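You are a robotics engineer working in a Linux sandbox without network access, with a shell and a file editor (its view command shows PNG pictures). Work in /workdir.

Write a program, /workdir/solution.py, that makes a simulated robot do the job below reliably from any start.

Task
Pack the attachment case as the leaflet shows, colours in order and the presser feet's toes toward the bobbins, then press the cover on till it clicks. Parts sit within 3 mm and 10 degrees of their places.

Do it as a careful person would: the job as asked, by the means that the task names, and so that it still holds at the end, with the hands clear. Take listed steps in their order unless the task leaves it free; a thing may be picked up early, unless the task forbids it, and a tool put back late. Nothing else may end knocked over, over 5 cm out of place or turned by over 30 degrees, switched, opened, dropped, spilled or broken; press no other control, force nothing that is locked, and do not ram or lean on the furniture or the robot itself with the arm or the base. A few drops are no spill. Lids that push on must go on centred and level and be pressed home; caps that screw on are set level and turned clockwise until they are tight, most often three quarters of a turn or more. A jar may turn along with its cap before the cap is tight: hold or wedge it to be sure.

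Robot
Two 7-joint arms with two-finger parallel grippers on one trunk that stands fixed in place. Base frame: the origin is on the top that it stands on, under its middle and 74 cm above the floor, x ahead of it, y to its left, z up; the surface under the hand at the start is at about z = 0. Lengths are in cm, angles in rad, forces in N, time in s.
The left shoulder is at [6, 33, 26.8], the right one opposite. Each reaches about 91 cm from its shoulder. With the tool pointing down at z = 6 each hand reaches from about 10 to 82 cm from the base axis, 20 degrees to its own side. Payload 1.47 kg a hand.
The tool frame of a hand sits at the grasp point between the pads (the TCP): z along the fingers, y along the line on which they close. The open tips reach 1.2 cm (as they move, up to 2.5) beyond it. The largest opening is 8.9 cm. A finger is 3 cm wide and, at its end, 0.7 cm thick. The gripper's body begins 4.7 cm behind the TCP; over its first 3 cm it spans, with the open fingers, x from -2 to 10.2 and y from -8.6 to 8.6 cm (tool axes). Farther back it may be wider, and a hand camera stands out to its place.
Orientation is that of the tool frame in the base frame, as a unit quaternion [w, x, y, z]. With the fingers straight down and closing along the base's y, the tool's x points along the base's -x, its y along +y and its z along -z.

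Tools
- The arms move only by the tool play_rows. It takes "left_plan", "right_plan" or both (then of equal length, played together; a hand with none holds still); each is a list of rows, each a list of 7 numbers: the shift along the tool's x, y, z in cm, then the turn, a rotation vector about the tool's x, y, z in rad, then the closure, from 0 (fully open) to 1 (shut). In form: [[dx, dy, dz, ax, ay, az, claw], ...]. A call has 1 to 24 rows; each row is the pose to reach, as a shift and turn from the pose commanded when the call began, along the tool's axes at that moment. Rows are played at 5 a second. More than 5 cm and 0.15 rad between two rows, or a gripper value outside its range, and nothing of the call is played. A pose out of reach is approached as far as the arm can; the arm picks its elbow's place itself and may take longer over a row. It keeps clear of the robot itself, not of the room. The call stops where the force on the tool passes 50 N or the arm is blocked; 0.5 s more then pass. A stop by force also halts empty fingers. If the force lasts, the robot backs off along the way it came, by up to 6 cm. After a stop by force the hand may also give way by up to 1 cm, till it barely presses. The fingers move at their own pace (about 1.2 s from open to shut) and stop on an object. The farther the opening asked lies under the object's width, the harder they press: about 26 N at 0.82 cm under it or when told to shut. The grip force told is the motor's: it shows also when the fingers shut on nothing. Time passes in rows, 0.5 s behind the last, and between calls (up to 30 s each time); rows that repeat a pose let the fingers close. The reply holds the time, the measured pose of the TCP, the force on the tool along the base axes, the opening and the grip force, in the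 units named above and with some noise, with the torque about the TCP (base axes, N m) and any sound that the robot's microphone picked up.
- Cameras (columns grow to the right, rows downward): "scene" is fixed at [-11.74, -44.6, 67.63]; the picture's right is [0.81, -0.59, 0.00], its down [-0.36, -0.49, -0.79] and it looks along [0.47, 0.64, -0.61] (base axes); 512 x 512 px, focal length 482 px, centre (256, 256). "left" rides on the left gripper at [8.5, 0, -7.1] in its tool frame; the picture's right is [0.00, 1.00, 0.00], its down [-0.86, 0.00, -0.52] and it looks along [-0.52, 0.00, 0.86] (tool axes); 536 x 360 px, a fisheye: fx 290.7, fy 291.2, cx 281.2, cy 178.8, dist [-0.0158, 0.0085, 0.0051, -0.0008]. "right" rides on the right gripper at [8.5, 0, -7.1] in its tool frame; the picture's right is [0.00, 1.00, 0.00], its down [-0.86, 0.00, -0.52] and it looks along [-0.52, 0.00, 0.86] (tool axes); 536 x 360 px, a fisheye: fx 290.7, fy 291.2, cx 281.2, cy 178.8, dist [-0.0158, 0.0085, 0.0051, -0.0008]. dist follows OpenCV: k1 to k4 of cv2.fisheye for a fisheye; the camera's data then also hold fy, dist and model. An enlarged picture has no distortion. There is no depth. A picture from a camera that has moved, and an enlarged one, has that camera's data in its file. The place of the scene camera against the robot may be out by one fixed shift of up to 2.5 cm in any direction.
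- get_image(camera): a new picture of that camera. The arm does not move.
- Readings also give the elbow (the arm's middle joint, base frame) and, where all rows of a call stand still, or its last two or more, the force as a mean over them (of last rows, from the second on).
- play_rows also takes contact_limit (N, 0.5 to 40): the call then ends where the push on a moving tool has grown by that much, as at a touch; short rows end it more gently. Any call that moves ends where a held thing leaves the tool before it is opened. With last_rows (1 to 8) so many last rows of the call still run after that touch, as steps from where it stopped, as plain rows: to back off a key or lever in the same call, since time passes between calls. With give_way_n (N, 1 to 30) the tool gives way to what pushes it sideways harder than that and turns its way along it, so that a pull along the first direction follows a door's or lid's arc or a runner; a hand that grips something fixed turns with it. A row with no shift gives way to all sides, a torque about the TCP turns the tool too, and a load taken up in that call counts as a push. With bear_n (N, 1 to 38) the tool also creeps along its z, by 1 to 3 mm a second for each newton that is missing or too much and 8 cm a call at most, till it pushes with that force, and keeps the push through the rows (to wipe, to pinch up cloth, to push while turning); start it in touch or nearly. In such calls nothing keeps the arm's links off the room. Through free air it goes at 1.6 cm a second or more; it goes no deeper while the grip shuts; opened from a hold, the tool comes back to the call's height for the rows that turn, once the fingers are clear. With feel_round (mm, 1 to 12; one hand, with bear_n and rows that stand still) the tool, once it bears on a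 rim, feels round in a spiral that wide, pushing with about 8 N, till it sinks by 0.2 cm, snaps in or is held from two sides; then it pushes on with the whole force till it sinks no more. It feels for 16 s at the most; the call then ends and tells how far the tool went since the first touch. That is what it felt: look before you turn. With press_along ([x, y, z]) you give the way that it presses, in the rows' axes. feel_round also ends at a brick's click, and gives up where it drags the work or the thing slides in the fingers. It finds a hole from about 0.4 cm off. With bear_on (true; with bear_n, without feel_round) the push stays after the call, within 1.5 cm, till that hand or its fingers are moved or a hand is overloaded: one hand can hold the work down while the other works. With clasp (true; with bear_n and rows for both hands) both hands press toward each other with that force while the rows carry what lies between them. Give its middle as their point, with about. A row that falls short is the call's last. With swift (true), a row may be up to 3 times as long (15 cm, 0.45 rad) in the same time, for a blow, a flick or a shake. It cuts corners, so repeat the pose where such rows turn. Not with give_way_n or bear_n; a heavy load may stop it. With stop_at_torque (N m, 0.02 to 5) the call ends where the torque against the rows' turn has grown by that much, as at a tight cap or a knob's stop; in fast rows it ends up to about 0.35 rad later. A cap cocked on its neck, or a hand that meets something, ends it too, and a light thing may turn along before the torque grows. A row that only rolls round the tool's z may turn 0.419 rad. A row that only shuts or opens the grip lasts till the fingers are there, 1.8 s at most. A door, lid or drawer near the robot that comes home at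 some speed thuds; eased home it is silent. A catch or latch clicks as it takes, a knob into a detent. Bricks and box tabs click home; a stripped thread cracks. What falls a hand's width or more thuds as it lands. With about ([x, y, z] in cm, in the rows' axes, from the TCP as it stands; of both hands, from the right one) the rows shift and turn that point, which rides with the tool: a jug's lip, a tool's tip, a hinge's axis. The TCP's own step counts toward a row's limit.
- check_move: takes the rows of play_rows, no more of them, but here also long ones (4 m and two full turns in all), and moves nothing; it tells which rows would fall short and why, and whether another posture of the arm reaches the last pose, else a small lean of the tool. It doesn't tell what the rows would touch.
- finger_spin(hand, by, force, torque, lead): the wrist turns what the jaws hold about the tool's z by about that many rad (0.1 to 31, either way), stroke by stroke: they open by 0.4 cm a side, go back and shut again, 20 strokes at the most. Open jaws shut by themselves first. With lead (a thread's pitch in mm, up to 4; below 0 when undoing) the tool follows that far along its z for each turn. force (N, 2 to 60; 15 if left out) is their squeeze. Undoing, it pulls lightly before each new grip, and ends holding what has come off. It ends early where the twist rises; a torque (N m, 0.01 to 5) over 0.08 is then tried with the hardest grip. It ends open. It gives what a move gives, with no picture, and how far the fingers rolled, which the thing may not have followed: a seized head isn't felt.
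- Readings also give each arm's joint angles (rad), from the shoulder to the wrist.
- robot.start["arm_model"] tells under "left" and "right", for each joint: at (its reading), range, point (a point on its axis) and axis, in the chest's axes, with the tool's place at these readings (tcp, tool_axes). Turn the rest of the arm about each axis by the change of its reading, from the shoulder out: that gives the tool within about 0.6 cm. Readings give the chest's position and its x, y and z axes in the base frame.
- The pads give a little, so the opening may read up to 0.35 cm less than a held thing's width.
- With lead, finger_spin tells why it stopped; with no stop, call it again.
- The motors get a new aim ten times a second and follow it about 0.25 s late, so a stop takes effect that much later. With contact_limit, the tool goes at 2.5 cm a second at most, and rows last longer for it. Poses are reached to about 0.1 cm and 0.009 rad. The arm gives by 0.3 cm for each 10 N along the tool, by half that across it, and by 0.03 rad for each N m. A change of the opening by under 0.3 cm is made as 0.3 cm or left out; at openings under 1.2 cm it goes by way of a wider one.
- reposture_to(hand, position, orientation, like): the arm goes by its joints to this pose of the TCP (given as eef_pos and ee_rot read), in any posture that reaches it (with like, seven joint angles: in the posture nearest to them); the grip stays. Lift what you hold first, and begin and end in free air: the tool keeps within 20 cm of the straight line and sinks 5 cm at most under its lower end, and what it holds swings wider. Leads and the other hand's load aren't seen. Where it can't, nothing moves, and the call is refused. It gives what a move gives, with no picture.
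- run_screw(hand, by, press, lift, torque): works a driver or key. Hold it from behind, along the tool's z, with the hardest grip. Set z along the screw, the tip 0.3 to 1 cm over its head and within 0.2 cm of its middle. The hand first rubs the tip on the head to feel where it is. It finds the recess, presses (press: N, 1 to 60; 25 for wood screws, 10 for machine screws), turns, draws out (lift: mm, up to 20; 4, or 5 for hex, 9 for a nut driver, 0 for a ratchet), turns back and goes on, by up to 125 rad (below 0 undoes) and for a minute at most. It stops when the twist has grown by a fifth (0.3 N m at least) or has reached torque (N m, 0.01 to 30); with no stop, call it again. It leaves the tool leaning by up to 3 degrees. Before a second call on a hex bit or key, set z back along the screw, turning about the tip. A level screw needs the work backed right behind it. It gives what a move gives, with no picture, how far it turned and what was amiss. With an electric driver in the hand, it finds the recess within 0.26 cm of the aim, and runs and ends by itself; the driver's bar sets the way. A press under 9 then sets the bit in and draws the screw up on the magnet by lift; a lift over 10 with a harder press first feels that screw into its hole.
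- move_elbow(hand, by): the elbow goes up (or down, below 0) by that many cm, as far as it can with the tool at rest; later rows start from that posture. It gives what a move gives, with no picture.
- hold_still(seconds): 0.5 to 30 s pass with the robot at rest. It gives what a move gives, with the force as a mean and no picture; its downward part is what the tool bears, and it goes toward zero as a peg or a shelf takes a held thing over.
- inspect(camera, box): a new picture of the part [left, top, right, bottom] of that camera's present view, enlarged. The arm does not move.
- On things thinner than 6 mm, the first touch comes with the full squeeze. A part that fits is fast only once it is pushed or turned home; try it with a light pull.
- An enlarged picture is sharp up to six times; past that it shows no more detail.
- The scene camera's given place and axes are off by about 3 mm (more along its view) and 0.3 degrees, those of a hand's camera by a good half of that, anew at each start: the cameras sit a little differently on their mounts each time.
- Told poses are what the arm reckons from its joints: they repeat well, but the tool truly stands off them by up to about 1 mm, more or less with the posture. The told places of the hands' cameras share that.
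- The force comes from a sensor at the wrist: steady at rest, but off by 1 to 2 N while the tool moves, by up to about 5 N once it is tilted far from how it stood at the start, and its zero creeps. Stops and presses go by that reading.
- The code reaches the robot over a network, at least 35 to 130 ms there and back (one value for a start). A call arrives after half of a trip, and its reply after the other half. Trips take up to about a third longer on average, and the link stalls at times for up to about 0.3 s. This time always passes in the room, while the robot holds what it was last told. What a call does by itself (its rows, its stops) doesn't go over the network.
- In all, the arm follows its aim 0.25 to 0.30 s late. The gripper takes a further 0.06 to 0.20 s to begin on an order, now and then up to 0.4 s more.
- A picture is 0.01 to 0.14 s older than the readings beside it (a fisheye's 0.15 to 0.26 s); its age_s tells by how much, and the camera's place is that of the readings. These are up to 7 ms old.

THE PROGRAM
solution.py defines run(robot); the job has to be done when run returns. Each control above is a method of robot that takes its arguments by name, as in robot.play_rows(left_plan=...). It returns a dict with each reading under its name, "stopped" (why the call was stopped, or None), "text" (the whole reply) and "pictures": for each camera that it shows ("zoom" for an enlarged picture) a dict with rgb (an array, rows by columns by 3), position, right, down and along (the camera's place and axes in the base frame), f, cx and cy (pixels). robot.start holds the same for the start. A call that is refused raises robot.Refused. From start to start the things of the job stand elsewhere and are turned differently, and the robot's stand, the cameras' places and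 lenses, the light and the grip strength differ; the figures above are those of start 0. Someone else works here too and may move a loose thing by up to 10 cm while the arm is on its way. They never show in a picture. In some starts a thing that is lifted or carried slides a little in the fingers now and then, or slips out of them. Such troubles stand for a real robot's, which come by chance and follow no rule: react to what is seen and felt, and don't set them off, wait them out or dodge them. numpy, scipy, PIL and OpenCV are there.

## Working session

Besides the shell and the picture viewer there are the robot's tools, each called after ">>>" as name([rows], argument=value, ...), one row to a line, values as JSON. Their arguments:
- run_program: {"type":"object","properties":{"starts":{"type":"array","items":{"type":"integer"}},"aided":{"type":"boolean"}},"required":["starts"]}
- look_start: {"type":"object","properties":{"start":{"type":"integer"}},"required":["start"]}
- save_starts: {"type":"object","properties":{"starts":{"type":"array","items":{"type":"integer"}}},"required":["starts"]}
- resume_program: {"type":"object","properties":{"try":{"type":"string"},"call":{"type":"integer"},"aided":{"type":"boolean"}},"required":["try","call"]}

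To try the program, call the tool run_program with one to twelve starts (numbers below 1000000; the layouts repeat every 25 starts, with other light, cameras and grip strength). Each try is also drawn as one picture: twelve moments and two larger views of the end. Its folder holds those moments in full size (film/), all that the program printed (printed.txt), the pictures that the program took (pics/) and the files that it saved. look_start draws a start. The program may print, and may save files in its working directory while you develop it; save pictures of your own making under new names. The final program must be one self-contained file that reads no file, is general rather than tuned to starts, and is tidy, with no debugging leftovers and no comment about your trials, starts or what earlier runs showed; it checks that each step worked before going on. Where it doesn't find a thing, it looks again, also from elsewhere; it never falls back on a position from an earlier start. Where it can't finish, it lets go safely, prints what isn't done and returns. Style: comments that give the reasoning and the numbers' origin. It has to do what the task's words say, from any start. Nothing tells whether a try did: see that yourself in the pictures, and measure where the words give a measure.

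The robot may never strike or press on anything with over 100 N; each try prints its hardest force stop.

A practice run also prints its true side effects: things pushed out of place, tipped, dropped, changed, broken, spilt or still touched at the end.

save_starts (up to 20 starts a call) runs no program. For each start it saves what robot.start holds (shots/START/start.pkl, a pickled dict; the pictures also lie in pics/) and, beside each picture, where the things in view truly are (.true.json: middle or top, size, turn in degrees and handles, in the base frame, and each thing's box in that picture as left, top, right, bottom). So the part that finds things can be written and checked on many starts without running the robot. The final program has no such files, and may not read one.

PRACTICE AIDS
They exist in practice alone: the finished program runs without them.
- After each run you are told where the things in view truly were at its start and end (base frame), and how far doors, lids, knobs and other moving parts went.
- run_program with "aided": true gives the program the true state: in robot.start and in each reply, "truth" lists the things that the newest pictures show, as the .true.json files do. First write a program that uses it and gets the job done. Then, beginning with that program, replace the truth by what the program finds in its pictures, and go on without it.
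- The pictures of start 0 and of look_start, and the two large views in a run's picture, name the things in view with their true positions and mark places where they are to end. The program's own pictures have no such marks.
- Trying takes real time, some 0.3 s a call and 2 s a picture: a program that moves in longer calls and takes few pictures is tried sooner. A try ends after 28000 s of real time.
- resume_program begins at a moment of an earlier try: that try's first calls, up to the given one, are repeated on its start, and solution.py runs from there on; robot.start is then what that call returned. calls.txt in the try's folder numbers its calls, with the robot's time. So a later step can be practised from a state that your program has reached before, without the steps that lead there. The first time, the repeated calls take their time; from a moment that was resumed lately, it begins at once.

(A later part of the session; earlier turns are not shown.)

```bash
cd /workdir && cat src/g_scout.py
```

```text
# ----------------------------------------------------------------------------
# Keeping track of where everything is
# ----------------------------------------------------------------------------

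SURE, LIKELY = 0.6, 0.36  # merits: wrong shapes stay under the first, and few right ones under the second
NEARBY = 72  # the job's parts lie within this of the case; the winder's own bobbins, 80 cm off and more, don't


def solve_mount(sights):
    """The mount and the case's pose that suit all (tool pose, case in the camera's frame) pairs."""
    def errors(x):
        # Spreads: the mount's as described, the table's height, and one sight's scatter.
        terms = [x[:3] / 0.4, x[3:6] / 0.004, x[8:9] / 0.05]
        for tool, seen in sights:
            off = inverse(upright(*x[6:])) @ tool @ MOUNT @ pose(x[:3], x[3:6]) @ seen
            terms += [off[:3, 3] / 0.025, turn_of(off) / 0.0025]
        return np.concatenate(terms)

    case = sights[-1][0] @ MOUNT @ sights[-1][1]
    x = least_squares(errors, [0] * 6 + [*case[:2, 3], 0, yaw_of(case)], loss="soft_l1").x
    log("mount", len(sights), x, errors(x)[7:].reshape(-1, 6).std(0))  # DBG
    return MOUNT @ pose(x[:3], x[3:6]), upright(*x[6:])


class Scout:
    def __init__(self, arms):
        self.arms = arms
        self.parts, self.cover = job_parts(), job_cover()
        self.case = job_case(self.parts)
        self.room = Room(arms, [self.case, self.cover, *self.parts])
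        self.untouched = True  # until then all parts stand as they were laid out

    def missing(self, least=SURE):
        return [thing for thing in self.room.things if thing.merit < least]

    def on_case(self, point, margin=0.0):
        if self.case.T is None:
            return False
        return within(*apply(inverse(self.case.T), point)[:2], 21 + 2 * margin, 14.6 + 2 * margin)

    def covered(self):
        """Whether the cover lies on the case, or may have fallen there; its corners are 13 cm from its middle."""
        # With one edge on the case's base, its middle is 0.5 cm up.
        if self.cover.T is not None:
            return self.cover.T[2, 3] > 0.3 and self.on_case(self.cover.place, 13)
        return self.cover.last_seen is not None and self.on_case(self.cover.last_seen, 13)

    def seat_for(self, part, like):
        return part.aligned(self.case.T @ part.seat, like)

    def off_seat(self, part, T):
        """How far the farthest corner of a part at T is from its place."""
        return norm(apply(T, part.body.hull) - apply(self.seat_for(part, T), part.body.hull)).max()

    def screened(self, view, part, point):
        """The view, knowing what hides a part at a point. The cover hides nothing."""
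        others = self.room.loose([part, self.cover])
        view.screens[1:] = [(body, T) for body, T in others if body.distance(apply(inverse(T), point)) < 6]
        return view

    # --- places to look from

    def activate(self, arm):
        """Readies an arm for close work."""
        self.room.park(self.room.other(arm))
        arm.parked = False
        if not arm.calibrated and self.case.T is not None and not self.covered():
            self.calibrate(arm)

    def visit(self, lookouts):
        """Goes to one after another of those (arm, pose) pairs that it can reach, and yields the arm."""
        for arm, T in lookouts:
            if self.room.posture(arm, T) is None:
                continue
            # The other arm is sent aside only if that would open a way.
            if self.room.other(arm).parked or self.room.way_to(arm, T, alone=True):
                self.activate(arm)
                if self.room.travel(arm, T):
                    yield arm

    def by_turn(self):
        return sorted(self.arms, key=lambda arm: arm.parked)

    def around(self, point, distance):
        """Lookouts on a point from all sides: up to 25 degrees aslant or, by a wall, more so and farther off."""
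        rings = ((0.1, 0.5), 1), ((-0.2, 0.85), 1), ((0.1, -0.3, 0.95), 1.5)
        for (tilts, far), arm in product(rings, self.by_turn()):
            for tilt, twist in product(tilts, (1.0, -1.0, 2.4, -2.4, 0, 2.85, -2.85)):
                T = arm.aimed(point, twist, tilt, far * distance)
                if self.room.in_sight(point + 0.5 * EZ, apply(T, MOUNT[:3, 3])):
                    yield arm, T

    def overview(self):
        """With a tilt of 0.3 a picture from up high spans about 1 m by 60 cm; three turns fill the circle."""
        stands = (34, 23), (44, 4), (24, 8), (50, 24), (32, 46)
        return [(arm, hand_pose((x, arm.side * y, HIGH), yaw, 0.3))
                for (x, y), arm, yaw in product(stands, self.arms[::-1], (PI, PI / 2, -PI / 2))]

    # --- looking for what is missing

    def survey(self):
        """The first look round, with both hands up high: it finds the walls, the leaflet and the things."""
        charts, zoomed, lookouts = [], [], self.overview()
        for arm in self.arms:
            # The first looks only turn the wrist, since the walls are not known yet: out to its own side, then back.
            if self.room.steer(arm, hand_pose((*arm.T[:2, 3], HIGH), arm.side * PI / 2), TALL + 3):
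                self.room.widen(Chart(arm.look()))
            log("walls", arm.name, self.room.low, self.room.high)  # DBG
            if self.room.steer(arm, hand_pose((*arm.T[:2, 3], HIGH), PI, 0.2), TALL + 3):
                charts.append(self.take_in(arm, zoomed))
        while True:
            # Four looks at the least, and one from each side, show what is behind tall things.
            unseen = {-1, 1} - {np.sign(chart.view.eye[1]) for chart in charts if abs(chart.view.eye[1]) > 18}
            wanting = len(charts) < 4 or (len(charts) < 8 and (unseen or not self.room.leaflet))
            if not wanting and not self.missing(SURE if len(charts) < 7 else LIKELY):
                break
            lookouts.sort(key=lambda lookout: lookout[0].side not in unseen or abs(lookout[1][1, 3]) < 20)
            arm = self.go_to_first(lookouts)
            if arm is None:
                break
            charts.append(self.take_in(arm, zoomed))
            if 4 <= len(charts) <= 8 and self.case.T is not None:
                # It stands by the case. Walls are as pale as paper, and the winder has a leaflet too.
                points = charts[0].points
                by_case = (self.room.within_walls(points) > 0) & (norm(points - self.case.place) < 45)
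                score, T = spot_leaflet(charts, by_case)
                self.room.leaflet = [(leaflet_body(), T)] if score > 0.62 else []
                log("leaflet", score, T[:2, 3], np.degrees(yaw_of(T)))  # DBG
        for thing in self.missing(LIKELY):
            thing.lose()
        log("survey", len(charts), self.room.low, self.room.high, *["\n   %s %.2f %s" % (t.name, t.merit, None if t.T is None else (t.T[:3, 3].round(2), round(np.degrees(yaw_of(t.T))))) for t in self.room.things])  # DBG
        for thing in self.room.things:
            thing.merit = float(thing.T is not None)
        # Seen from above at a slant, a known thing hides up to 7 cm of table round it.
        self.room.bare |= heights_of(self.room.fixed() + self.room.loose(), 7) > 0
        self.room.mark_clutter()
        self.untouched = False

    def go_to_first(self, lookouts):
        """Goes, up high, to the first lookout that it can and strikes that off; returns the arm, or None."""
        for i, (arm, T) in enumerate(lookouts):
            try:
                if self.room.travel(arm, T, TALL + 3):
                    return lookouts.pop(i)[0]
            except Mishap as trouble:
                print(f"{arm.name} arm: {trouble}")
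                del lookouts[i]
                return self.go_to_first(lookouts)
        return None

    def search(self, thing):
        """Looks for a thing round where it was last, then everywhere; returns whether it was found."""
        if thing is self.cover and self.covered() and self.study_cover():
            return True
        if thing in self.parts and thing.last_seen is not None and self.on_case(thing.last_seen):
            # A part that fills its own pocket doesn't stand out as a stray.
            views = self.close_looks(thing, apply(self.case.T @ thing.seat, thing.middle))
            score, T = self.by_seat(thing, views) if views else (0, None)
            if score:
                self.note(thing, T)
                return True
        near = [] if thing.last_seen is None else self.around(thing.last_seen * (1, 1, 0), 30)
        rest = [lookout for arm in self.by_turn() for lookout in self.overview() if lookout[0] is arm]
        zoomed = []
        for lookouts, most in ((near, 4), (rest, None)):
            for arm in islice(self.visit(lookouts), most):
                self.look_round(arm, zoomed)
                if thing.T is not None:
                    return True
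        return False

    def look_round(self, arm, zoomed):
        """Takes in a picture, and has a close look at each part that turned up in it."""
        self.take_in(arm, zoomed)
        self.room.mark_clutter()
        for part in self.missing():
            if part.T is not None:
                self.study(part)

    def take_in(self, arm, zoomed):
        """Finds what is missing in one picture, with an enlarged one of each find; returns its chart."""
        tag("survey")  # DBG
        view = arm.look()
        table, chart = Chart(view), Chart(view, 0.8)
        self.room.take_in(table)
        for part in self.parts:
            if part.T is not None and not self.untouched and not part.packed and chart.empty_at(part.place):
                log("gone", part.name)  # DBG
                part.lose()
        specks = self.look_at_case(arm, view)
        self.look_at_cover(arm, view)
        known = [thing for thing in self.room.things if thing not in self.missing()]
        specks = chart.specks([(thing.body, thing.T) for thing in known]) + specks
        for speck in specks if self.case.T is not None else ():
            wanted = [part for part in self.missing() if part in self.parts]
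            if (wanted and norm(speck - self.case.place) < NEARBY and self.room.in_sight(speck, view.eye)
                    and sum(norm(speck - point) < 2.5 for point in zoomed) < 3):
                zoomed.append(speck)
                self.identify(arm, speck, wanted)
        return table

    def identify(self, arm, speck, wanted):
        """Tells which part a speck is. Parts that are known to be elsewhere compete too: they look much alike."""
        tag(("speck", speck))  # DBG
        view = arm.zoom(speck, 4.5)
        if not self.untouched:
            self.screened(view, None, speck)
        floor = FOAM_TOP * self.on_case(speck)
        near = norm(np.indices(view.image.shape[1::-1]).T - view.pixels(speck)) < 1.5 * view.scale_at(speck)
        # Of two parts with one name, the one that is less sure gets the find.
        kinds = {part.name: part for part in sorted(self.parts, key=lambda p: p.merit, reverse=True)}.values()
        kinds = [part for part in kinds if hued(view, part.hue)[near].mean() > 0.06]
        finds = [(*locate(part, view, upright(*speck[:2], floor), 2.0), part) for part in kinds]
        if not self.untouched:
            finds += [(*tumbled(part, [view], speck, floor), part) for part in kinds if part in wanted]
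        log("speck", speck, *["%s %.2f" % (f[2].name, f[0]) for f in finds])  # DBG
        score, T, part = max(finds, key=first, default=(0, None, None))
        if part not in wanted:
            return
        # Any grey corner fits bare metal fairly well, so a weak fit counts only for a colour or where it is expected.
        expected = self.untouched or (part.last_seen is not None and norm(speck - part.last_seen) < 20)
        if score < (LIKELY / 2 if expected or part.hue is not None else SURE - 0.05):
            return
        # As laid out the parts stand apart; fallen ones may lie against each other.
        middle, apart = apply(T, part.middle), 2 if self.untouched else 0.8
        rivals = [p for p in self.parts if p.T is not None and norm(p.place - middle) < apart]
        if score > max(p.merit for p in [part, *rivals]):
            for rival in rivals:
                rival.lose()
            # Once parts may have tumbled, one picture from afar is not enough to be sure.
            part.T, part.merit = T, score if self.untouched else score * SURE

    def study(self, part):
        """Two close looks from different sides tell how a part lies, and whether that is in its seat."""
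        near, rough, floor = part.place, part.T, FOAM_TOP * self.on_case(part.place)
        tag(("study", part.name, part.T))  # DBG
        views = self.close_looks(part, near)
        # With no lookout in reach, the find from afar has to do.
        score, T = tumbled(part, views, near, floor, [rough]) if views else (part.merit / SURE, rough)
        part.lose()
        if floor and views:
            score, T = max((score, T), self.by_seat(part, views), key=first)
        if views and score < 0.7:
            # With so many more poses to choose from, some fit better by chance; hence the handicap.
            propped = tumbled(part, views, near, floor, propped=True)
            score, T = propped if propped[0] > score + 0.08 else (score, T)
        if part.on_peg and T[2, 2] < 0:
            T = turned(T, apply(T, part.middle), PI * T[:3, 0])
        log("study", part.name, len(views), "%.2f" % score, "at", apply(T, part.middle), "lean %.2f" % lean_of(T), "lowest %.2f" % part.shape.lowest(T))  # DBG
        if score > (0.45 if len(views) > 1 else SURE):
            self.note(part, T)

    def close_looks(self, part, point):
        return [self.screened(arm.zoom(point, 4), part, point) for arm in islice(self.visit(self.around(point, 21)), 2)]

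    def note(self, part, T):
        """Takes a fitted pose for true. The table's height is known better than a fit tells it."""
        points = apply(T, part.body.skin(0.4))
        borne = any(distances(body, points).min() < 0.5 for body in self.room.fixed() + self.room.loose([part]))
        if abs(part.shape.lowest(T)) < (0.25 if borne else 0.7):
            level = upright(*apply(T, part.middle)[:2], part.middle[2], yaw_of(T)) @ pose(-part.middle)
            T = level if lean_of(T) < 0.12 else shifted(T, -part.shape.lowest(T) * EZ)
        part.packed = self.is_seated(part, T)
        part.T, part.merit = self.case.T @ part.seat if part.packed else T, 1.0

    def is_seated(self, part, T):
        # The task allows 3 mm; on the rim, a corner is 3.5 mm up.
        return self.case.T is not None and self.off_seat(part, T) < 0.27

    def by_seat(self, part, views):
        """Merit and pose of a part that is in its seat or rides on its rim; the merit is 0 unless that is sure."""
        seat = self.case.T @ part.seat
        # The freer fit has to be clearly better.
        fits = [(0.08, fit(part.shape, seat, views, (0.06, 0.06, 0.02, 0.005, 0.005, 0.03), 0.1)),
                (0, fit(part.shape, seat, views, (0.2, 0.2, 0.2, 0.1, 0.1, 0.15), 0.2))]
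        score, T = max(((bonus + joint_merit(part, T, views), T) for bonus, T in fits), key=first)
        log("in seat", part.name, views[0].n, "%.2f %.2f" % (score, self.off_seat(part, T)))  # DBG
        return score * (score > SURE), T

    def in_seat(self, part, view):
        """Whether one picture shows a part in its seat; if so, it counts as packed."""
        score, T = self.by_seat(part, [self.screened(view, part, part.place)])
        if score and self.is_seated(part, T):
            self.note(part, T)
            return True
        return False

    def see_again(self, arm, part):
        """A close look just before the grip: the part's exact pose, or None if it is not there."""
        if part is self.cover:
            return self.fit_cover(arm, part.T)
        tag(("pick", part.name, part.T))  # DBG
        view = self.screened(arm.zoom(part.place, 4), part, part.place)
        score, T = locate(part, view, part.T, 1.5)
        log("pick fit", view.n, "%.2f" % score, (T - part.T)[:3, 3], round(wrap(yaw_of(T) - yaw_of(part.T)), 2))  # DBG
        # A part that was told from afar may be one of its like; on the case it has had a close look already.
        doubtful = score < 0.7 and part.standing and not self.on_case(part.place)
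        rivals = [p for p in self.parts if doubtful and p.hue == part.hue and p.name != part.name]
        if score < 0.4 or any(locate(rival, view, part.T, 1.5)[0] > score + 0.1 for rival in rivals):
            return None
        return part.aligned(T, part.T) if part.standing else T

    # --- the case and the cover

    def set_case(self, T):
        self.case.T, self.case.merit = T, 1.0
        for thing in self.room.things:
            if thing.packed:
                thing.T = T @ thing.seat

    def fit_case(self, view, rough, least=0.4, exact=False):
        """Whether a picture shows the case within about 1 cm of rough; if so, its pose is taken from it.

        For exact work its height and tilt are free to take up the errors of arm and camera, and packed parts,
        which have play, don't count. Else they do: from afar or through the cover, a full case's outline is faint.
        """
        if exact:
            view.screens += [(part.body, rough @ part.seat) for part in self.parts if part.packed]
        level = upright(*rough[:2, 3], 0, yaw_of(rough))
        score, T = refine(case_shape(self.parts, not exact), level, view, 0.06, not exact)
        log("case fit", view.n, "%.2f" % score, T[:3, 3], turn_of(T @ pose(turn=PI / 2 * EZ)))  # DBG
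        if score > least:
            self.set_case(T)
        return score > least

    def find_case(self, arm, view):
        """Whether the case shows anywhere in a whole picture."""
        score, rough = spot_case(view, self.parts)
        log("spot case", score, rough[:2, 3])  # DBG
        # With parts in their seats its two ends look alike from afar.
        return score > 0.3 and any(self.fit_case(arm.zoom(rough[:3, 3], 14), T, 0.55, exact=self.untouched)
                                   for T in (rough, rough @ pose(turn=PI * EZ)))

    def look_at_case(self, arm, view):
        """Makes sure of the case's place if it is in the picture; returns where strays lie on it."""
        if self.case.T is None:
            self.find_case(arm, view)
        if self.case.T is None or self.untouched or self.covered():
            return []
        if view.sees(apply(self.case.T, self.case.body.hull)).mean() < 0.95:
            return []
        tag("case")  # DBG
        close = arm.zoom(self.case.place, 13)
        if self.fit_case(close, self.case.T):
            return strays(close, self.case.T, self.parts)
        if not self.find_case(arm, view):
            self.case.lose()
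        return []

    def fit_cover(self, arm, rough):
        """The cover's exact pose if it is within about 1 cm of rough, else None."""
        tag("cover")  # DBG
        score, T = refine(self.cover.shape, rough, arm.zoom(apply(rough, 5 * EZ), 14), 0.12)
        log("cover fit", "%.2f" % score, T[:3, 3], turn_of(T))  # DBG
        return T if score > 0.5 else None

    def look_at_cover(self, arm, view):
        """Finds the cover if it stands on the table; from afar its height is less sure than the table's."""
        if self.cover.T is None:
            score, rough = spot_cover(view)
            T = self.fit_cover(arm, rough) if score > 0.5 else None
            if T is not None:
                self.cover.T, self.cover.merit = upright(*T[:2, 3], 0, yaw_of(T)), 1.0

    def study_cover(self):
        """Whether two looks show how the cover lies round where it was last."""
        near = self.cover.last_seen * (1, 1, 0) + 7 * EZ
        tag(("study cover", near))  # DBG
        views = [arm.zoom(near, 17) for arm in islice(self.visit(self.around(near, 30)), 2)]
        score, T = fallen_cover(self.cover, views, near) if len(views) == 2 else (0, None)
        log("study cover", [v.n for v in views], "%.2f" % score, T is not None and (T[:3, 3], T[:3, 2], yaw_of(T)))  # DBG
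        if score > 0.5:
            self.cover.T, self.cover.merit = T, 1.0
        return score > 0.5

    def calibrate(self, arm):
        """Finds how the camera sits on its mount: seen from all round, the case must stay in one place."""
        tag("cal")  # DBG
        sights, way = [], -np.sign(arm.twist(arm.T))
        for twist, tilt, distance in ((-2.2, 0.5, 26), (-1.1, 0.1, 22), (0, 0.5, 20), (1.1, 0.1, 28), (2.2, 0.4, 23)):
            # A case that is far off or very near is in reach only with another tilt.
            poses = (arm.aimed(self.case.place, way * twist, t, distance) for t in (tilt, -0.15, 0.9))
            if any(self.room.travel(arm, T) for T in poses):
                view = arm.zoom(self.case.place, 13)
                if not self.fit_case(view, self.case.T, exact=True):
                    self.case.lose()
                    raise Mishap("the case is not where it was")
                sights.append((arm.T, inverse(view.camera) @ self.case.T))
        arm.calibrated = True
        if len(sights) >= 2:
            arm.mount, T = solve_mount(sights)
            self.set_case(T)

    def review(self):
        """Makes sure that all parts are still in their seats; one that two looks don't show there is studied."""
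        doubtful = list(self.parts)
        tag("review")  # DBG
        for arm in islice(self.visit(self.around(self.case.place, 23)), 2):
            view = arm.zoom(self.case.place, 13)
            if not self.fit_case(view, self.case.T):
                self.case.lose()
                raise Mishap("the case is not where it was")
            doubtful = [part for part in doubtful if not self.in_seat(part, view)]
            if not doubtful:
                break
        for part in doubtful:
            self.study(part)
```

```bash
cd /workdir && cat src/d_arm.py; sed -n 1,110p src/f_find.py
```

```text
# ----------------------------------------------------------------------------
# An arm with its hand and camera
# ----------------------------------------------------------------------------

OPEN = 8.9
# The hand camera in the tool frame, as described: it looks 31 degrees in toward the fingers.
MOUNT = pose((8.5, 0, -7.1), (0, -0.5428, 0)) @ pose(turn=(0, 0, PI / 2))
# Kept from the joints' stops (rad): at one the robot would swing its elbow out, except at the elbow's own.
OFF_STOPS = np.array([0.12, 0.12, 0.12, 0.06, 0.12, 0.12, 0.12])
# How far (cm) the elbow may sink under its highest place before a move, and before a long move
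# halts to raise it. Sideways that is a swing of about 3 and 8 cm.
SLIGHT, WANDERED = 0.2, 1.3


class Mishap(Exception):
    """A step did not work out; the job looks again and goes on from what it then sees."""


def hand_pose(position, yaw, tilt=0.0):
    """Fingers down, the camera looking toward yaw; a tilt of 0.54 turns its view straight down."""
    return upright(*position, yaw) @ pose(turn=(0, PI + tilt, 0))


def heading(T):
    """The yaw of hand_pose: the line on which the jaws close stays about level."""
    return np.arctan2(-T[0, 1], T[1, 1])


def backed(T, cm):
    return T @ pose((0, 0, -cm))


class Arm:
    def __init__(self, robot, name):
        self.robot, self.name = robot, name
        model, chest = robot.start["arm_model"][name], np.array(robot.start["chest position"])
        self.pivots, self.axes = np.array(model["point"]) + chest, np.array(model["axis"])
        self.zero, self.limits = np.array(model["at"]), np.array(model["range"]).T
        # With the third joint past a quarter turn, the elbow would fold over to its other side.
        self.limits[:, 2] = -1.7, 1.7
        self.home = pose(model["tcp"] + chest)
        self.home[:3, :3] = Rotation.from_matrix(np.transpose(model["tool_axes"])).as_matrix()
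        self.shoulder = self.pivots[0]
        self.side = np.sign(self.shoulder[1])
        self.mount, self.calibrated, self.parked = MOUNT, False, False
        self.asked, self.heard, self.aim = OPEN, "", self.home
        self.read(robot.start)

    def ask(self, control, **arguments):
        try:
            return getattr(self.robot, control)(**arguments)
        except self.robot.Refused as refusal:
            raise Mishap(f"{control} was refused: {refusal}") from refusal

    def read(self, reply):
        w, x, y, z = reply[self.name + "_ee_rot"]
        self.T = pose(reply[self.name + "_eef_pos"], Rotation.from_quat([x, y, z, w]).as_rotvec())
        self.joints = np.array(reply[self.name + "_joint angles"])
        self.gap = reply[self.name + "_finger_gap"]
        self.force = np.array(reply[self.name + "_contact_force"])
        self.stopped = reply["stopped"]
        self.heard += str(reply.get("heard") or "")
        # Rows count from the commanded pose, which is not told. Each move ends some 0.3 mm off it,
        # anew each time, so a reading corrects the reckoning only in part unless the move was cut short.
        # Under a load the arm has given way, and the reading tells nothing of it.
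        off = inverse(self.aim) @ self.T
        if not self.stopped and norm(off[:3, 3]) < 0.2 and norm(turn_of(off)) < 0.02:
            self.aim = self.aim @ pose(0.3 * off[:3, 3], 0.3 * turn_of(off))
        elif self.stopped or norm(self.force) < 8:
            self.aim = self.T
        self.time = reply["time"]  # DBG
        trace(self)  # DBG
        if (self.stopped and "as was asked" not in self.stopped) or reply.get("heard"): log(self.name, "STOP", self.stopped, "HEARD", reply.get("heard"), "at", self.T[:3, 3].round(2), "gap", self.gap, "F", self.force)  # DBG

    def chain(self, joints):
        """The tool's pose and the joints' pivots and axes at these joint angles."""
        R, shift = np.eye(3), np.zeros(3)
        pivots, axes = np.empty((7, 3)), np.empty((7, 3))
        for i, angle in enumerate(joints - self.zero):
            pivots[i], axes[i] = R @ self.pivots[i] + shift, R @ self.axes[i]
            R = R @ cv2.Rodrigues(self.axes[i] * angle)[0]
            shift = pivots[i] - R @ self.pivots[i]
        T = pose(shift)
        T[:3, :3] = R
        return T @ self.home, pivots, axes

    def solve(self, joints, goal, rounds=5, free=1):
        """The joint angles at a nearby goal, or None. Like the robot, it moves the (free) joints least."""
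        # A joint that starts close to its stop may stay that close.
        low = np.minimum(self.limits[0] + OFF_STOPS, joints - 0.02)
        high = np.maximum(self.limits[1] - OFF_STOPS, joints + 0.02)
        for _ in range(rounds):
            T, pivots, axes = self.chain(joints)
            # 30 cm, about a link's length, weigh as much as one rad.
            error = np.r_[(goal - T)[:3, 3] / 30, cv2.Rodrigues(goal[:3, :3] @ T[:3, :3].T)[0].ravel()]
            if norm(error) < 0.003:
                return joints if ((low < joints) & (joints < high)).all() else None
            J = np.vstack([np.cross(axes, T[:3, 3] - pivots).T / 30, axes.T]) * free
            step = J.T @ np.linalg.solve(J @ J.T + 1e-4 * np.eye(6), error)
            joints = joints + step / max(abs(step).max() / 0.3, 1)
        return None

    def posture(self, T):
        """The joint angles at T with the elbow at its highest, where the third joint is at 0; or None."""
        guess = np.array([-self.side * self.bearing(T), 0, 0, 2.0, 0, 1.0, self.side * self.twist(T)])
        return self.solve(np.clip(guess, -2.9, 2.9), T, 20, np.arange(7) != 2)

    def sag(self, joints):
        """How far the elbow is under the top of its circle round the line from shoulder to wrist."""
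        _, pivots, _ = self.chain(joints)
        line, upper = unit(pivots[5] - pivots[1]), pivots[3] - pivots[1]
        spoke = upper - line * (line @ upper)
        return norm(spoke) * norm(line[:2]) - spoke[2]

    def raise_elbow(self):
        """Left to itself the elbow wanders aside. At its highest it is in line with the hand, away from walls."""
        top = self.posture(self.aim)
        if top is None or self.sag(self.joints) < SLIGHT:
            return
        x, y, z, w = Rotation.from_matrix(self.aim[:3, :3]).as_quat().tolist()
        place = dict(hand=self.name, position=self.aim[:3, 3].tolist(), orientation=[w, x, y, z])
        before = self.joints  # DBG
        try:
            # The joints go straight to the new posture; in steps of 0.35 rad the tool strays by under 5 mm.
            for like in np.linspace(self.joints, top, int(abs(self.joints[2]) / 0.35) + 2)[1:]:
                self.read(self.ask("reposture_to", like=like.tolist(), **place))
        except Mishap:
            log("REFUSED reposture", self.aim[:3, 3])  # DBG
            self.read(self.ask("move_elbow", hand=self.name, by=20))
        log("elbow", self.name, "%.2f %.2f" % (self.sag(before), self.sag(self.joints)), before[:3], self.joints[:3], (self.T - self.aim)[:3, 3])  # DBG

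    def links(self, joints):
        """Middles of balls, 6 cm in radius, that take in the arm from shoulder to flange.

        Measured in pictures from the other hand: along their axes the second joint's housing stands
        out by 11.7 cm toward the other arm, the fourth's and the sixth's by 12 and 8.5 cm away from it.
        """
        T, pivots, axes = self.chain(joints)
        shoulder, elbow, wrist, flange = pivots[[1, 3, 4, 6]]
        second, fourth, sixth = self.side * axes[1::2]
        up, out = unit(pivots[2] - shoulder), axes[4] * np.sign(axes[4] @ (wrist - elbow))
        ends = [(shoulder, shoulder + 25 * up), (shoulder - 7.5 * second, shoulder - 7.5 * second + 13 * up),
                (elbow - fourth, elbow + 7.5 * fourth), (elbow + 7.5 * fourth, wrist - 25 * out + 3 * fourth),
                (wrist - 26 * out, wrist), (wrist - 12 * out + 2 * sixth, wrist + 4 * sixth),
                (flange - 10 * T[:3, 2], flange)]
        return np.vstack([np.linspace(a, b, n) for (a, b), n in zip(ends, (5, 3, 2, 3, 6, 3, 3))])

    def bearing(self, T):
        return np.arctan2(T[1, 3] - self.shoulder[1], T[0, 3] - self.shoulder[0])

    def twist(self, T):
        """About the last joint's angle: 0 with the camera on the far side, at its stop near pi."""
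        return wrap(heading(T) - self.bearing(T) - PI)

    def over(self, point, twist, tilt):
        return hand_pose(point, self.bearing(pose(point)) + PI + twist, tilt)

    def aimed(self, point, twist, tilt, distance):
        """A pose from which the camera has a point in the middle of its picture."""
        T = self.over(point, twist, tilt)
        return shifted(T, point - apply(T @ MOUNT, distance * EZ))

    def rows(self, poses):
        closure = float(np.clip(1 - self.asked / OPEN, 0, 1))
        rows, last = [], np.zeros(3)
        for T in poses:
            step = inverse(self.aim) @ T
            turn = turn_of(step)
            # Past half a circle the vector would flip, and the robot would turn the other way round.
            last = min(turn, turn - 2 * PI * unit(turn), key=lambda v: norm(v - last))
            rows.append([*map(float, (*step[:3, 3], *last)), closure])
        return {self.name + "_plan": rows}

    def play(self, poses, **options):
        """Runs through the poses, a row each; returns why it was stopped, or None."""
        # 20 rows a call keep a call's turn under half a circle.
        for start in range(0, len(poses), 20):
            rows = between(self.aim, poses[start], 4.9, 0.148)
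            if len(rows) > 2:
                raise Mishap("the arm fell short of its way")
            rows += poses[start + 1:start + 20]
            reply = self.ask("play_rows", **self.rows(rows), **options)
            self.aim = rows[-1]
            self.read(reply)
            if self.stopped:
                return self.stopped
        return None

    def follow(self, poses):
        """A move through free air; a row at rest at its end lets the arm settle."""
        if self.play(poses + poses[-1:]):
            raise Mishap("the move was stopped: " + self.stopped)
        if norm((self.T - poses[-1])[:3, 3]) > 0.6:
            raise Mishap("the arm fell short of its goal")

    def sweep(self, poses):
        """A long move, in legs after each of which the elbow is raised."""
        while poses:
            joints, rows = self.joints, 0
            while rows < len(poses) and (rows < 4 or joints is None or self.sag(joints) < WANDERED):
                joints, rows = joints if joints is None else self.solve(joints, poses[rows]), rows + 1
            self.follow(poses[:rows])
            poses = poses[rows:]
            if poses:
                self.raise_elbow()

    def go(self, goal, cm=1.5):
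        self.follow(between(self.aim, goal, cm))

    def feel(self, goal, cm, newtons):
        """Goes toward goal in rows of so many cm; returns whether a push of so many newtons stopped it."""
        return bool(self.play(between(self.aim, goal, cm) + [goal], contact_limit=newtons))

    def set_gap(self, gap):
        self.asked = min(gap, OPEN)
        self.play([self.aim] * 3)

    def would_follow(self, *legs):
        """Asks the robot, which knows its reach and its own body best; it takes 24 rows."""
        picks = [leg[i] for leg in legs for i in np.unique(np.linspace(0, len(leg) - 1, 11).astype(int))]
        try:
            reply = self.ask("check_move", **self.rows(picks))
        except Mishap:
            return False
        if "every row is in reach" not in reply["text"]: log("check", reply["text"][:300])  # DBG
        return "fall short" not in reply["text"]

    def view(self, picture):
        # The told camera pose is off by more than the tool's pose with the mount behind it.
        view = View(picture, self.T @ self.mount, [(gripper_shape(self.gap), self.T)])
        keep(self, view)  # DBG
        return view

    def look(self):
        return self.view(self.ask("get_image", camera=self.name)["pictures"][self.name])

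    def zoom(self, point, radius):
        """An enlarged picture of a ball round a point, as far as the camera has it in view."""
        whole = View(self.robot.start["pictures"][self.name], self.T @ self.mount)
        middle, half = whole.pixels(point), radius * whole.scale_at(point)
        size = np.array(whole.image.shape[1::-1]) - 1
        middle = np.clip(middle, 4, size - 4)
        box = np.r_[np.maximum(middle - half, 0), np.minimum(middle + half, size)]
        return self.view(self.ask("inspect", camera=self.name, box=[int(v) for v in box])["pictures"]["zoom"])


# ----------------------------------------------------------------------------
# Finding things in a picture
# ----------------------------------------------------------------------------

def tints(rgb):
    """Greenness, blueness and brightness as logarithms, so that shade changes only the last."""
    r, g, b = np.moveaxis(np.log(np.asarray(rgb, np.float32) + 3), -1, 0)
    return np.stack([g - (r + b) / 2, b - r, (r + g + b) / 3], -1)


def blurred(image, cm):
    return cv2.GaussianBlur(image.astype(np.float32), (0, 0), cm / CELL)


def peaks(points, strength, least):
    """The points of a map's peaks that are 2.5 cm apart or more, the strongest first."""
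    top = (strength == cv2.dilate(strength, disc(2.5))) & (strength > least)
    return list(points[top][np.argsort(-strength[top])])


def silhouette(shape, T, view, grow=0.0):
    """The pixels that a posed shape covers, grown by so many cm."""
    mask = np.zeros(view.image.shape[:2], np.uint8)
    for corners in shape.corners():
        cv2.fillConvexPoly(mask, cv2.convexHull(np.rint(view.pixels(apply(T, corners))).astype(np.int32)), 1)
    if grow:
        return cv2.distanceTransform(1 - mask, cv2.DIST_L2, 3) <= grow * view.scale_at(T[:3, 3])
    return mask > 0


class Chart:
    """A picture laid out on the grid, as if all it shows were at height z."""

    def __init__(self, view, z=0.0):
        self.view, self.points = view, cell_points(z)
        self.uv, ray = view.pixels(self.points).astype(np.float32), self.points - view.eye
        # Beyond 63 degrees from the vertical, things hide each other and smear out.
        self.seen = view.inside(self.uv, 3) & (norm(ray[..., :2]) < -2 * ray[..., 2])
        self.seen[self.seen] = view.sees(self.points[self.seen])
        self.tint = tints(self.laid_out(view.smooth))
        # The table is the greenest of the large surfaces: 0.06 greener than wall and paper, whatever the
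        # colour cast. What is dark is too grainy to tell, and only green parts pass 0.18.
        soft = blurred(self.tint, 0.6)
        lit = np.vstack([soft[self.seen & (soft[..., 2] > 3.5) & (soft[..., 0] < 0.18)], (0.1, 0, 4.5)])
        self.green = np.median(lit[lit[:, 0] > np.percentile(lit[:, 0], 95) - 0.03], 0)
        self.table = self.seen & (norm((soft - self.green) / (0.04, 0.09, 0.7)) < 1)

    def laid_out(self, image):
        return cv2.remap(image.astype(np.float32), self.uv, None, cv2.INTER_LINEAR)

    @cached_property
    def oddness(self):
        """How unlike the bare table round it each cell is (1 is clearly so), and how much of that there is."""
        bare = opened(self.table, 1.0)
        for _ in range(2):
            weight = blurred(bare, 2.0)
            around = blurred(self.tint * bare[..., None], 2.0) / (weight[..., None] + 1e-6)
            # These spreads are some three times the grain's and the soft shadows'.
            odd = norm((self.tint - around) / (0.05, 0.08, 0.17))
            bare &= odd < 1
        return odd, weight

    def empty_at(self, point):
        near = norm(self.points[..., :2] - point[:2]) < 1.2
        return (self.table & (self.oddness[0] < 0.7))[near].all()

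    def specks(self, known):
        """Where something of a part's size lies on the table, other than the known (shape, pose) pairs."""
        odd, weight = self.oddness
        foreign = ((odd > 1) | (weight < 0.02) | ~self.seen).astype(np.uint8)
        foreign = cv2.morphologyEx(foreign, cv2.MORPH_CLOSE, disc(0.5))
        # What holds a disc of 6 cm is too large for a part.
        explained = cv2.dilate(opened(foreign, 3.0).astype(np.uint8), disc(0.5)) > 0
        for shape, T in known:
            explained |= self.laid_out(silhouette(shape, T, self.view, 0.6)) > 0.5
        strength = blurred(np.clip(odd - 0.6, 0, 1.5) * ~explained * self.seen, 0.7)
        return [point for point in peaks(self.points, strength, 0.3) if weight[cell_of(point)] > 0.15]

    def main_table(self):
        """The points of the largest stretch of bare table."""
        _, labels = cv2.connectedComponents(opened(self.table, 2.0).astype(np.uint8))
        sizes = np.bincount(labels[labels > 0], minlength=2)
        return self.points[labels == sizes[1:].argmax() + 1]


def match(evidence, weights, size, yaws):
    """Score and pose at which a pattern of weights(x, y) suits a map best; a full match scores 1."""
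    n = round(size / CELL)
    x, y = np.mgrid[-n:n + 1, -n:n + 1] * CELL
    found = []
    for yaw in yaws:
        c, s = np.cos(yaw), np.sin(yaw)
        pattern = weights(c * x + s * y, c * y - s * x).astype(np.float32)
        pattern /= abs(pattern).sum()
        score = cv2.filter2D(evidence.astype(np.float32), -1, pattern, borderType=cv2.BORDER_CONSTANT)
        i, j = np.unravel_index(score.argmax(), CELLS)
        found.append((score[i, j], upright(*CORNER + np.array([i, j]) * CELL, 0, yaw)))
    return max(found, key=first)


def within(x, y, width, length):
    return (abs(x) < width / 2) & (abs(y) < length / 2)


def spot_case(view, parts):
    """Score and rough pose of the case: dark foam on lighter table, broken by its pockets."""
    def weights(x, y):
        local = np.dstack([x, y, np.full_like(x, 1.8)])
```

```bash
cd /workdir && cut -c1-220 runs/033_start414/log.txt | head -90; echo; ls runs/033_start414 runs/033_start414/pics | head -40; cat lib.py
```

```text
   3.0 no route left [49.2 32.2 36.1] [49.2 32.2 36. ] [ 1.351  0.953 -2.082  1.751  0.836  1.864  2.461]
   3.0 walls left [-inf -69.] [63.5  39.99]
   6.8 walls right [ -inf -88.5] [64.   39.99]
  10.7 spot case 0.52419937 [26.5 22.5]
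  10.7 case fit 4 0.75 [25.953 23.171 -0.008] [-0.002  0.     0.002]
  10.7 cover fit 0.71 [20.498 50.106 -0.006] [0.002 0.006 2.274]
  10.7 speck [52.5  0.5  0.8] red bobbin 0.28 yellow bobbin 0.28 zip foot 0.02 gliding foot 0.04 hemming foot 0.45 bobbin case 0.01 orange needle pack 0.84 oil bottle 0.26 seam guide 0.07
  10.7 speck [36.  -1.   0.8] zip foot 0.03 gliding foot 0.07 bobbin case 0.01 purple needle pack 0.69 seam guide 0.07
  10.7 speck [21.5  2.   0.8] orange needle pack 0.24 red bobbin 0.00 yellow bobbin 0.24 hemming foot 0.31 oil bottle 0.72
  10.7 speck [ 49.  -12.5   0.8] orange needle pack 0.39 oil bottle 0.29 yellow bobbin 0.33 zip foot 0.08 gliding foot 0.07 hemming foot 0.56 bobbin case 0.03 seam guide 0.11
  10.7 speck [26.5 -3.5  0.8] orange needle pack 0.23 red bobbin 0.92 zip foot 0.20 gliding foot 0.20 bobbin case 0.02 seam guide 0.08
  10.7 speck [ 37.  -18.5   0.8] orange needle pack 0.19 oil bottle 0.19 hemming foot 0.27 yellow bobbin 0.89 zip foot 0.12 gliding foot 0.07 bobbin case 0.02 seam guide 0.06
  10.7 speck [ 30.5 -12.5   0.8] blue bobbin 0.90 zip foot 0.21 gliding foot 0.17 bobbin case 0.02 seam guide 0.08
  10.7 speck [20.5 -5.   0.8] green bobbin 0.92 zip foot 0.19 gliding foot 0.22 bobbin case 0.03 seam guide 0.09
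  10.7 speck [ 24.  -14.    0.8] zip foot 0.43 gliding foot 0.39 bobbin case 0.29 seam guide 0.57
  10.7 speck [41.  -9.5  0.8] seam guide 0.30 zip foot 0.32 gliding foot 0.32 bobbin case 0.80
  10.7 speck [56.5 -7.5  0.8] bobbin case 0.70 seam guide 0.23 zip foot 0.22 gliding foot 0.27
  10.7 speck [42.5 -1.   0.8] bobbin case 0.33 seam guide 0.57 zip foot 0.42 gliding foot 0.74
  30.2 speck [ 48.5 -13.    0.8] yellow bobbin 0.31 orange needle pack 0.33 bobbin case 0.02 gliding foot 0.08 oil bottle 0.25 seam guide 0.11 hemming foot 0.65 zip foot 0.07
  30.2 speck [ 24.  -14.    0.8] bobbin case 0.36 gliding foot 0.37 seam guide 0.68 zip foot 0.39
  30.2 rollout failed ('room', array([ 2.2, 25.3, 30.5]), array([7., 7., 7.]))
  30.2 rollout failed ('room', array([ 2.5, 25.3, 30.5]), array([7., 7., 7.]))
  30.2 rollout failed ('room', array([ 3.3, 25.3, 30.5]), array([7., 7., 7.]))
  30.2 rollout failed ('room', array([ 3.7, 25.3, 30.1]), array([7., 7., 7.]))
  30.2 rollout failed ('ik', 2, 37, array([ 1.38,  0.93, -2.1 ,  1.79,  0.79,  1.85,  2.31]))
  30.2 rollout failed ('room', array([ 5.5, 25.3, 30.5]), array([7., 7., 7.]))
  30.2 rollout failed ('ik', 1, 40, array([ 1.35,  0.95, -2.08,  1.75,  0.84,  1.86,  2.46]))
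  30.2 rollout failed ('ik', 1, 40, array([ 1.35,  0.95, -2.08,  1.75,  0.84,  1.86,  2.46]))
  30.2 rollout failed ('ik', 4, 40, array([ 1.52,  1.  , -2.12,  1.78,  0.86,  1.9 ,  2.43]))
  30.2 rollout failed ('room', array([ 5.7, 25.3, 30.5]), array([7., 7., 7.]))
  30.2 no route left [49.2 32.2 36.1] [34. 23. 36.] [ 1.351  0.953 -2.082  1.751  0.836  1.864  2.461]
  44.4 elbow left 9.99 0.00 [ 1.553  0.93  -2.135] [ 0.099 -0.232  0.016] [ 0.005  0.003 -0.014]
  47.0 speck [ 6.5 23.   0.8] bobbin case 0.29 gliding foot 0.51 seam guide 0.32 zip foot 0.74
  47.0 rollout failed ('room', array([-0.2, 25.3, 34.5]), array([7., 7., 7.]))
  47.0 rollout failed ('room', array([-0.2, 25.3, 34.5]), array([7., 7., 7.]))
  47.0 rollout failed ('room', array([-0.1, 25.3, 34.5]), array([7., 7., 7.]))
  47.0 rollout failed ('room', array([-0.2, 25.3, 34.5]), array([7., 7., 7.]))
  47.0 rollout failed ('room', array([-3.7, 25.3, 34.5]), array([7., 7., 7.]))
  47.0 rollout failed ('room', array([ 2.5, 25.3, 34.6]), array([7., 7., 7.]))
  47.0 rollout failed ('room', array([-7. , 25.3, 34.5]), array([7., 7., 7.]))
  47.0 rollout failed ('room', array([ 3.5, 25.3, 34.6]), array([7., 7., 7.]))
  47.0 rollout failed ('room', array([-2.5, 25.3, 34.5]), array([7., 7., 7.]))
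  47.0 rollout failed ('room', array([ 1.1, 25.3, 34.5]), array([7., 7., 7.]))
  47.0 no route left [33.9 23.  35.9] [34. 23. 36.] [ 0.344 -0.503  0.161  2.131 -0.194  1.648  2.044]
  52.3 leaflet 0.67417246 [41.782 31.494] -85.3424827921376
  52.3 survey 4 [ -inf -88.5] [64.  54.5] 
   case 1.00 (array([25.95, 23.17, -0.01]), -90) 
   cover 1.00 (array([20.5 , 50.11,  0.  ]), 130) 
   red bobbin 0.92 (array([26.19, -3.24, -0.  ]), 0) 
   yellow bobbin 0.89 (array([ 36.97, -18.75,   0.  ]), 0) 
   green bobbin 0.92 (array([20.47, -5.15, -0.  ]), 0) 
   blue bobbin 0.90 (array([ 30.42, -12.56,  -0.  ]), 0) 
   zip foot 0.74 (array([ 5.42, 23.03, -0.  ]), 69) 
   gliding foot 0.74 (array([42.53, -0.85, -0.  ]), -142) 
   hemming foot 0.65 (array([ 48.73, -12.76,  -0.01]), 20) 
   bobbin case 0.70 (array([56.39, -7.69, -0.  ]), 53) 
   bobbin case 0.80 (array([41.19, -9.65, -0.  ]), 107) 
   orange needle pack 0.84 (array([52.46,  0.37, -0.02]), 78) 
   purple needle pack 0.69 (array([35.5 , -0.83, -0.01]), 140) 
   oil bottle 0.72 (array([22.47,  1.54, -0.01]), 0) 
   seam guide 0.68 (array([ 24., -14.,   0.]), -2)
  52.3 clutter 6 (array([ 20. , -77.5,   0. ]), array([ 44. , -38.5,  27. ]))
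  52.3 == red bobbin [26.19 -3.24  0.45]
  58.7 elbow left 0.45 0.00 [ 0.475 -0.319 -0.557] [-0.187 -0.26  -0.01 ] [ 0.039 -0.005 -0.021]
  58.7 parked left [45.22 40.93 35.96] 0.2
  63.6 case fit 24 0.80 [25.728 23.556 -0.114] [0.004 0.004 0.002]
  66.0 elbow right 0.35 0.00 [0.604 0.356 0.529] [1.023 0.314 0.065] [ 0.029 -0.004 -0.012]
  68.8 case fit 25 0.78 [25.894 23.265 -0.168] [-0.002  0.001  0.005]
  71.8 case fit 26 0.77 [26.088 23.274 -0.136] [-0.002  0.004  0.002]
  73.2 elbow right 0.40 0.00 [1.018 0.84  0.347] [1.206 0.813 0.038] [0.026 0.005 0.009]
  76.6 case fit 27 0.82 [26.203 23.644 -0.185] [0.001 0.    0.   ]
  79.2 elbow right 0.66 0.00 [0.274 0.454 0.581] [ 0.799  0.398 -0.028] [0.04  0.011 0.009]
  82.3 case fit 28 0.84 [26.017 23.743 -0.182] [-0.     0.001  0.002]
  82.3 mount 5 [-0.184 -0.025 -0.192  0.002 -0.001  0.001 25.999 23.507 -0.009 -1.57 ] [0.512 1.169 0.667 0.505 0.663 0.507]
  82.3 option right red bobbin cost 2.1 w 2.10 1.4 lean 0.00 put 0.00 twists -0.97 -1.33 goal [21.4 30.7  1.5] 29
  90.2 pick fit 29 0.90 [0.044 0.247 0.002] 0.0
  96.0 gripped 2.04 [0.028 0.003 0.003] [-0.2 -0.5 -0.1]
  96.0 carry 18 top 4.5
 100.5 case fit 30 0.79 [25.986 23.501 -0.022] [-0.005 -0.     0.002]
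 100.5 held fit 31 0.84 [ 0.002 -0.028  0.001] [-0.    -0.002  0.   ]
 105.5 probe red bobbin short 0.07 side [0.045 0.045] [ 0.1 -0.1  0.1]
 108.6 in seat red bobbin 32 0.93 0.08
 108.6 == yellow bobbin [ 36.97 -18.75   0.45]
 111.6 elbow right 0.30 0.00 [ 1.527  0.796 -0.297] [ 1.335  0.773 -0.002] [0.014 0.001 0.001]
 111.6 option right yellow bobbin cost 1.7 w 2.10 1.4 lean 0.00 put 0.00 twists -0.43 0.25 goal [21.5 27.4  1.5] 24
 118.1 pick fit 33 0.89 [0.069 0.196 0.009] -0.0
 123.2 gripped 1.32 [-0.022 -0.016  0.023] [0.2 0.1 0.2]
 126.4 MISHAP yellow bobbin the jaws did not close on it as they should
 126.4 == yellow bobbin False
 131.0 speck [ 28.5 -15.5   0.8] zip foot 0.20 gliding foot 0.17 hemming foot 0.27 bobbin case 0.01 orange needle pack 0.24 oil bottle 0.20 seam guide 0.06 yellow bobbin 0.93 yellow bobbin 0.94

runs/033_start414:
calls.txt
film
film.png
log.txt
pics
printed.txt
solution.py
trace.txt
z.pkl

runs/033_start414/pics:
000_left.json
000_left.png
000_right.json
000_right.png
000_scene.json
000_scene.png
006_right.json
006_right.png
009_right.json
009_right.png
010_zoom.json
010_zoom.png
011_zoom.json
011_zoom.png
013_zoom.json
013_zoom.png
014_zoom.json
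014_zoom.png
015_zoom.json
015_zoom.png
016_zoom.json
016_zoom.png
017_zoom.json
017_zoom.png
019_zoom.json
019_zoom.png
020_zoom.json
020_zoom.png
import os
os.environ["OMP_NUM_THREADS"]=os.environ["OPENBLAS_NUM_THREADS"]="1"
import glob
for f in sorted(glob.glob('/workdir/src/[a-y]_*.py')): exec(compile(open(f).read(),f,'exec'))
from dev import load,truth,montage,pickle,json
_a=0.5428
M0=pose((8.5,0,-7.1));M0[:3,:3]=np.array([[0,1,0],[-np.cos(_a),0,-np.sin(_a)],[-np.sin(_a),0,np.cos(_a)]]).T
def mkview(p,fix=np.eye(4)):
    T=pose(p['tp']);T[:3,:3]=p['tR']
    V=View(p,T@M0@fix,[(gripper_shape(p.get('gap',8.9)),T)]);V.tool=T
    return V
def draw(V,items,gain=1.4):
    im=np.clip(V.image*gain,0,255).astype(np.uint8).copy()
    for S,T in items:
        P,uv,n,w=V.edges_of(S,T)
        if not len(P): continue
        sl=np.hypot(1.0,0.015*V.scale_at(T[:3,3]));o,st=V.nearest_edges(uv,n,sl);g=st*np.exp(-(o/sl)**2/2)
        for (u,v),a,b in zip(uv,g,w): cv2.circle(im,(int(u*16+.5),int(v*16+.5)),20 if b>.3 else 10,(255,0,0) if a<.3 else (0,255,255),-1,cv2.LINE_AA,4)
    return im
def pics(run):
    out=[];f=open(f'/workdir/runs/{run}/z.pkl','rb')
    while True:
        try:p=pickle.load(f)
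        except EOFError:break
        p['rgb']=cv2.imdecode(p.pop('png'),1);out.append(p)
    return out
def pv(p,mount=None):
    V=View(p,p['T']@(p['mount'] if mount is None else mount),[(gripper_shape(p['gap']),p['T'])]);V.tool=p['T'];return V
def log(*a):pass
def tag(*a):pass
def trace(*a):pass
np.set_printoptions(suppress=True,linewidth=200,precision=3)
class FakeRobot:
    def __init__(s,n): s.start=load(n)
_ST={'arms':[]}
```

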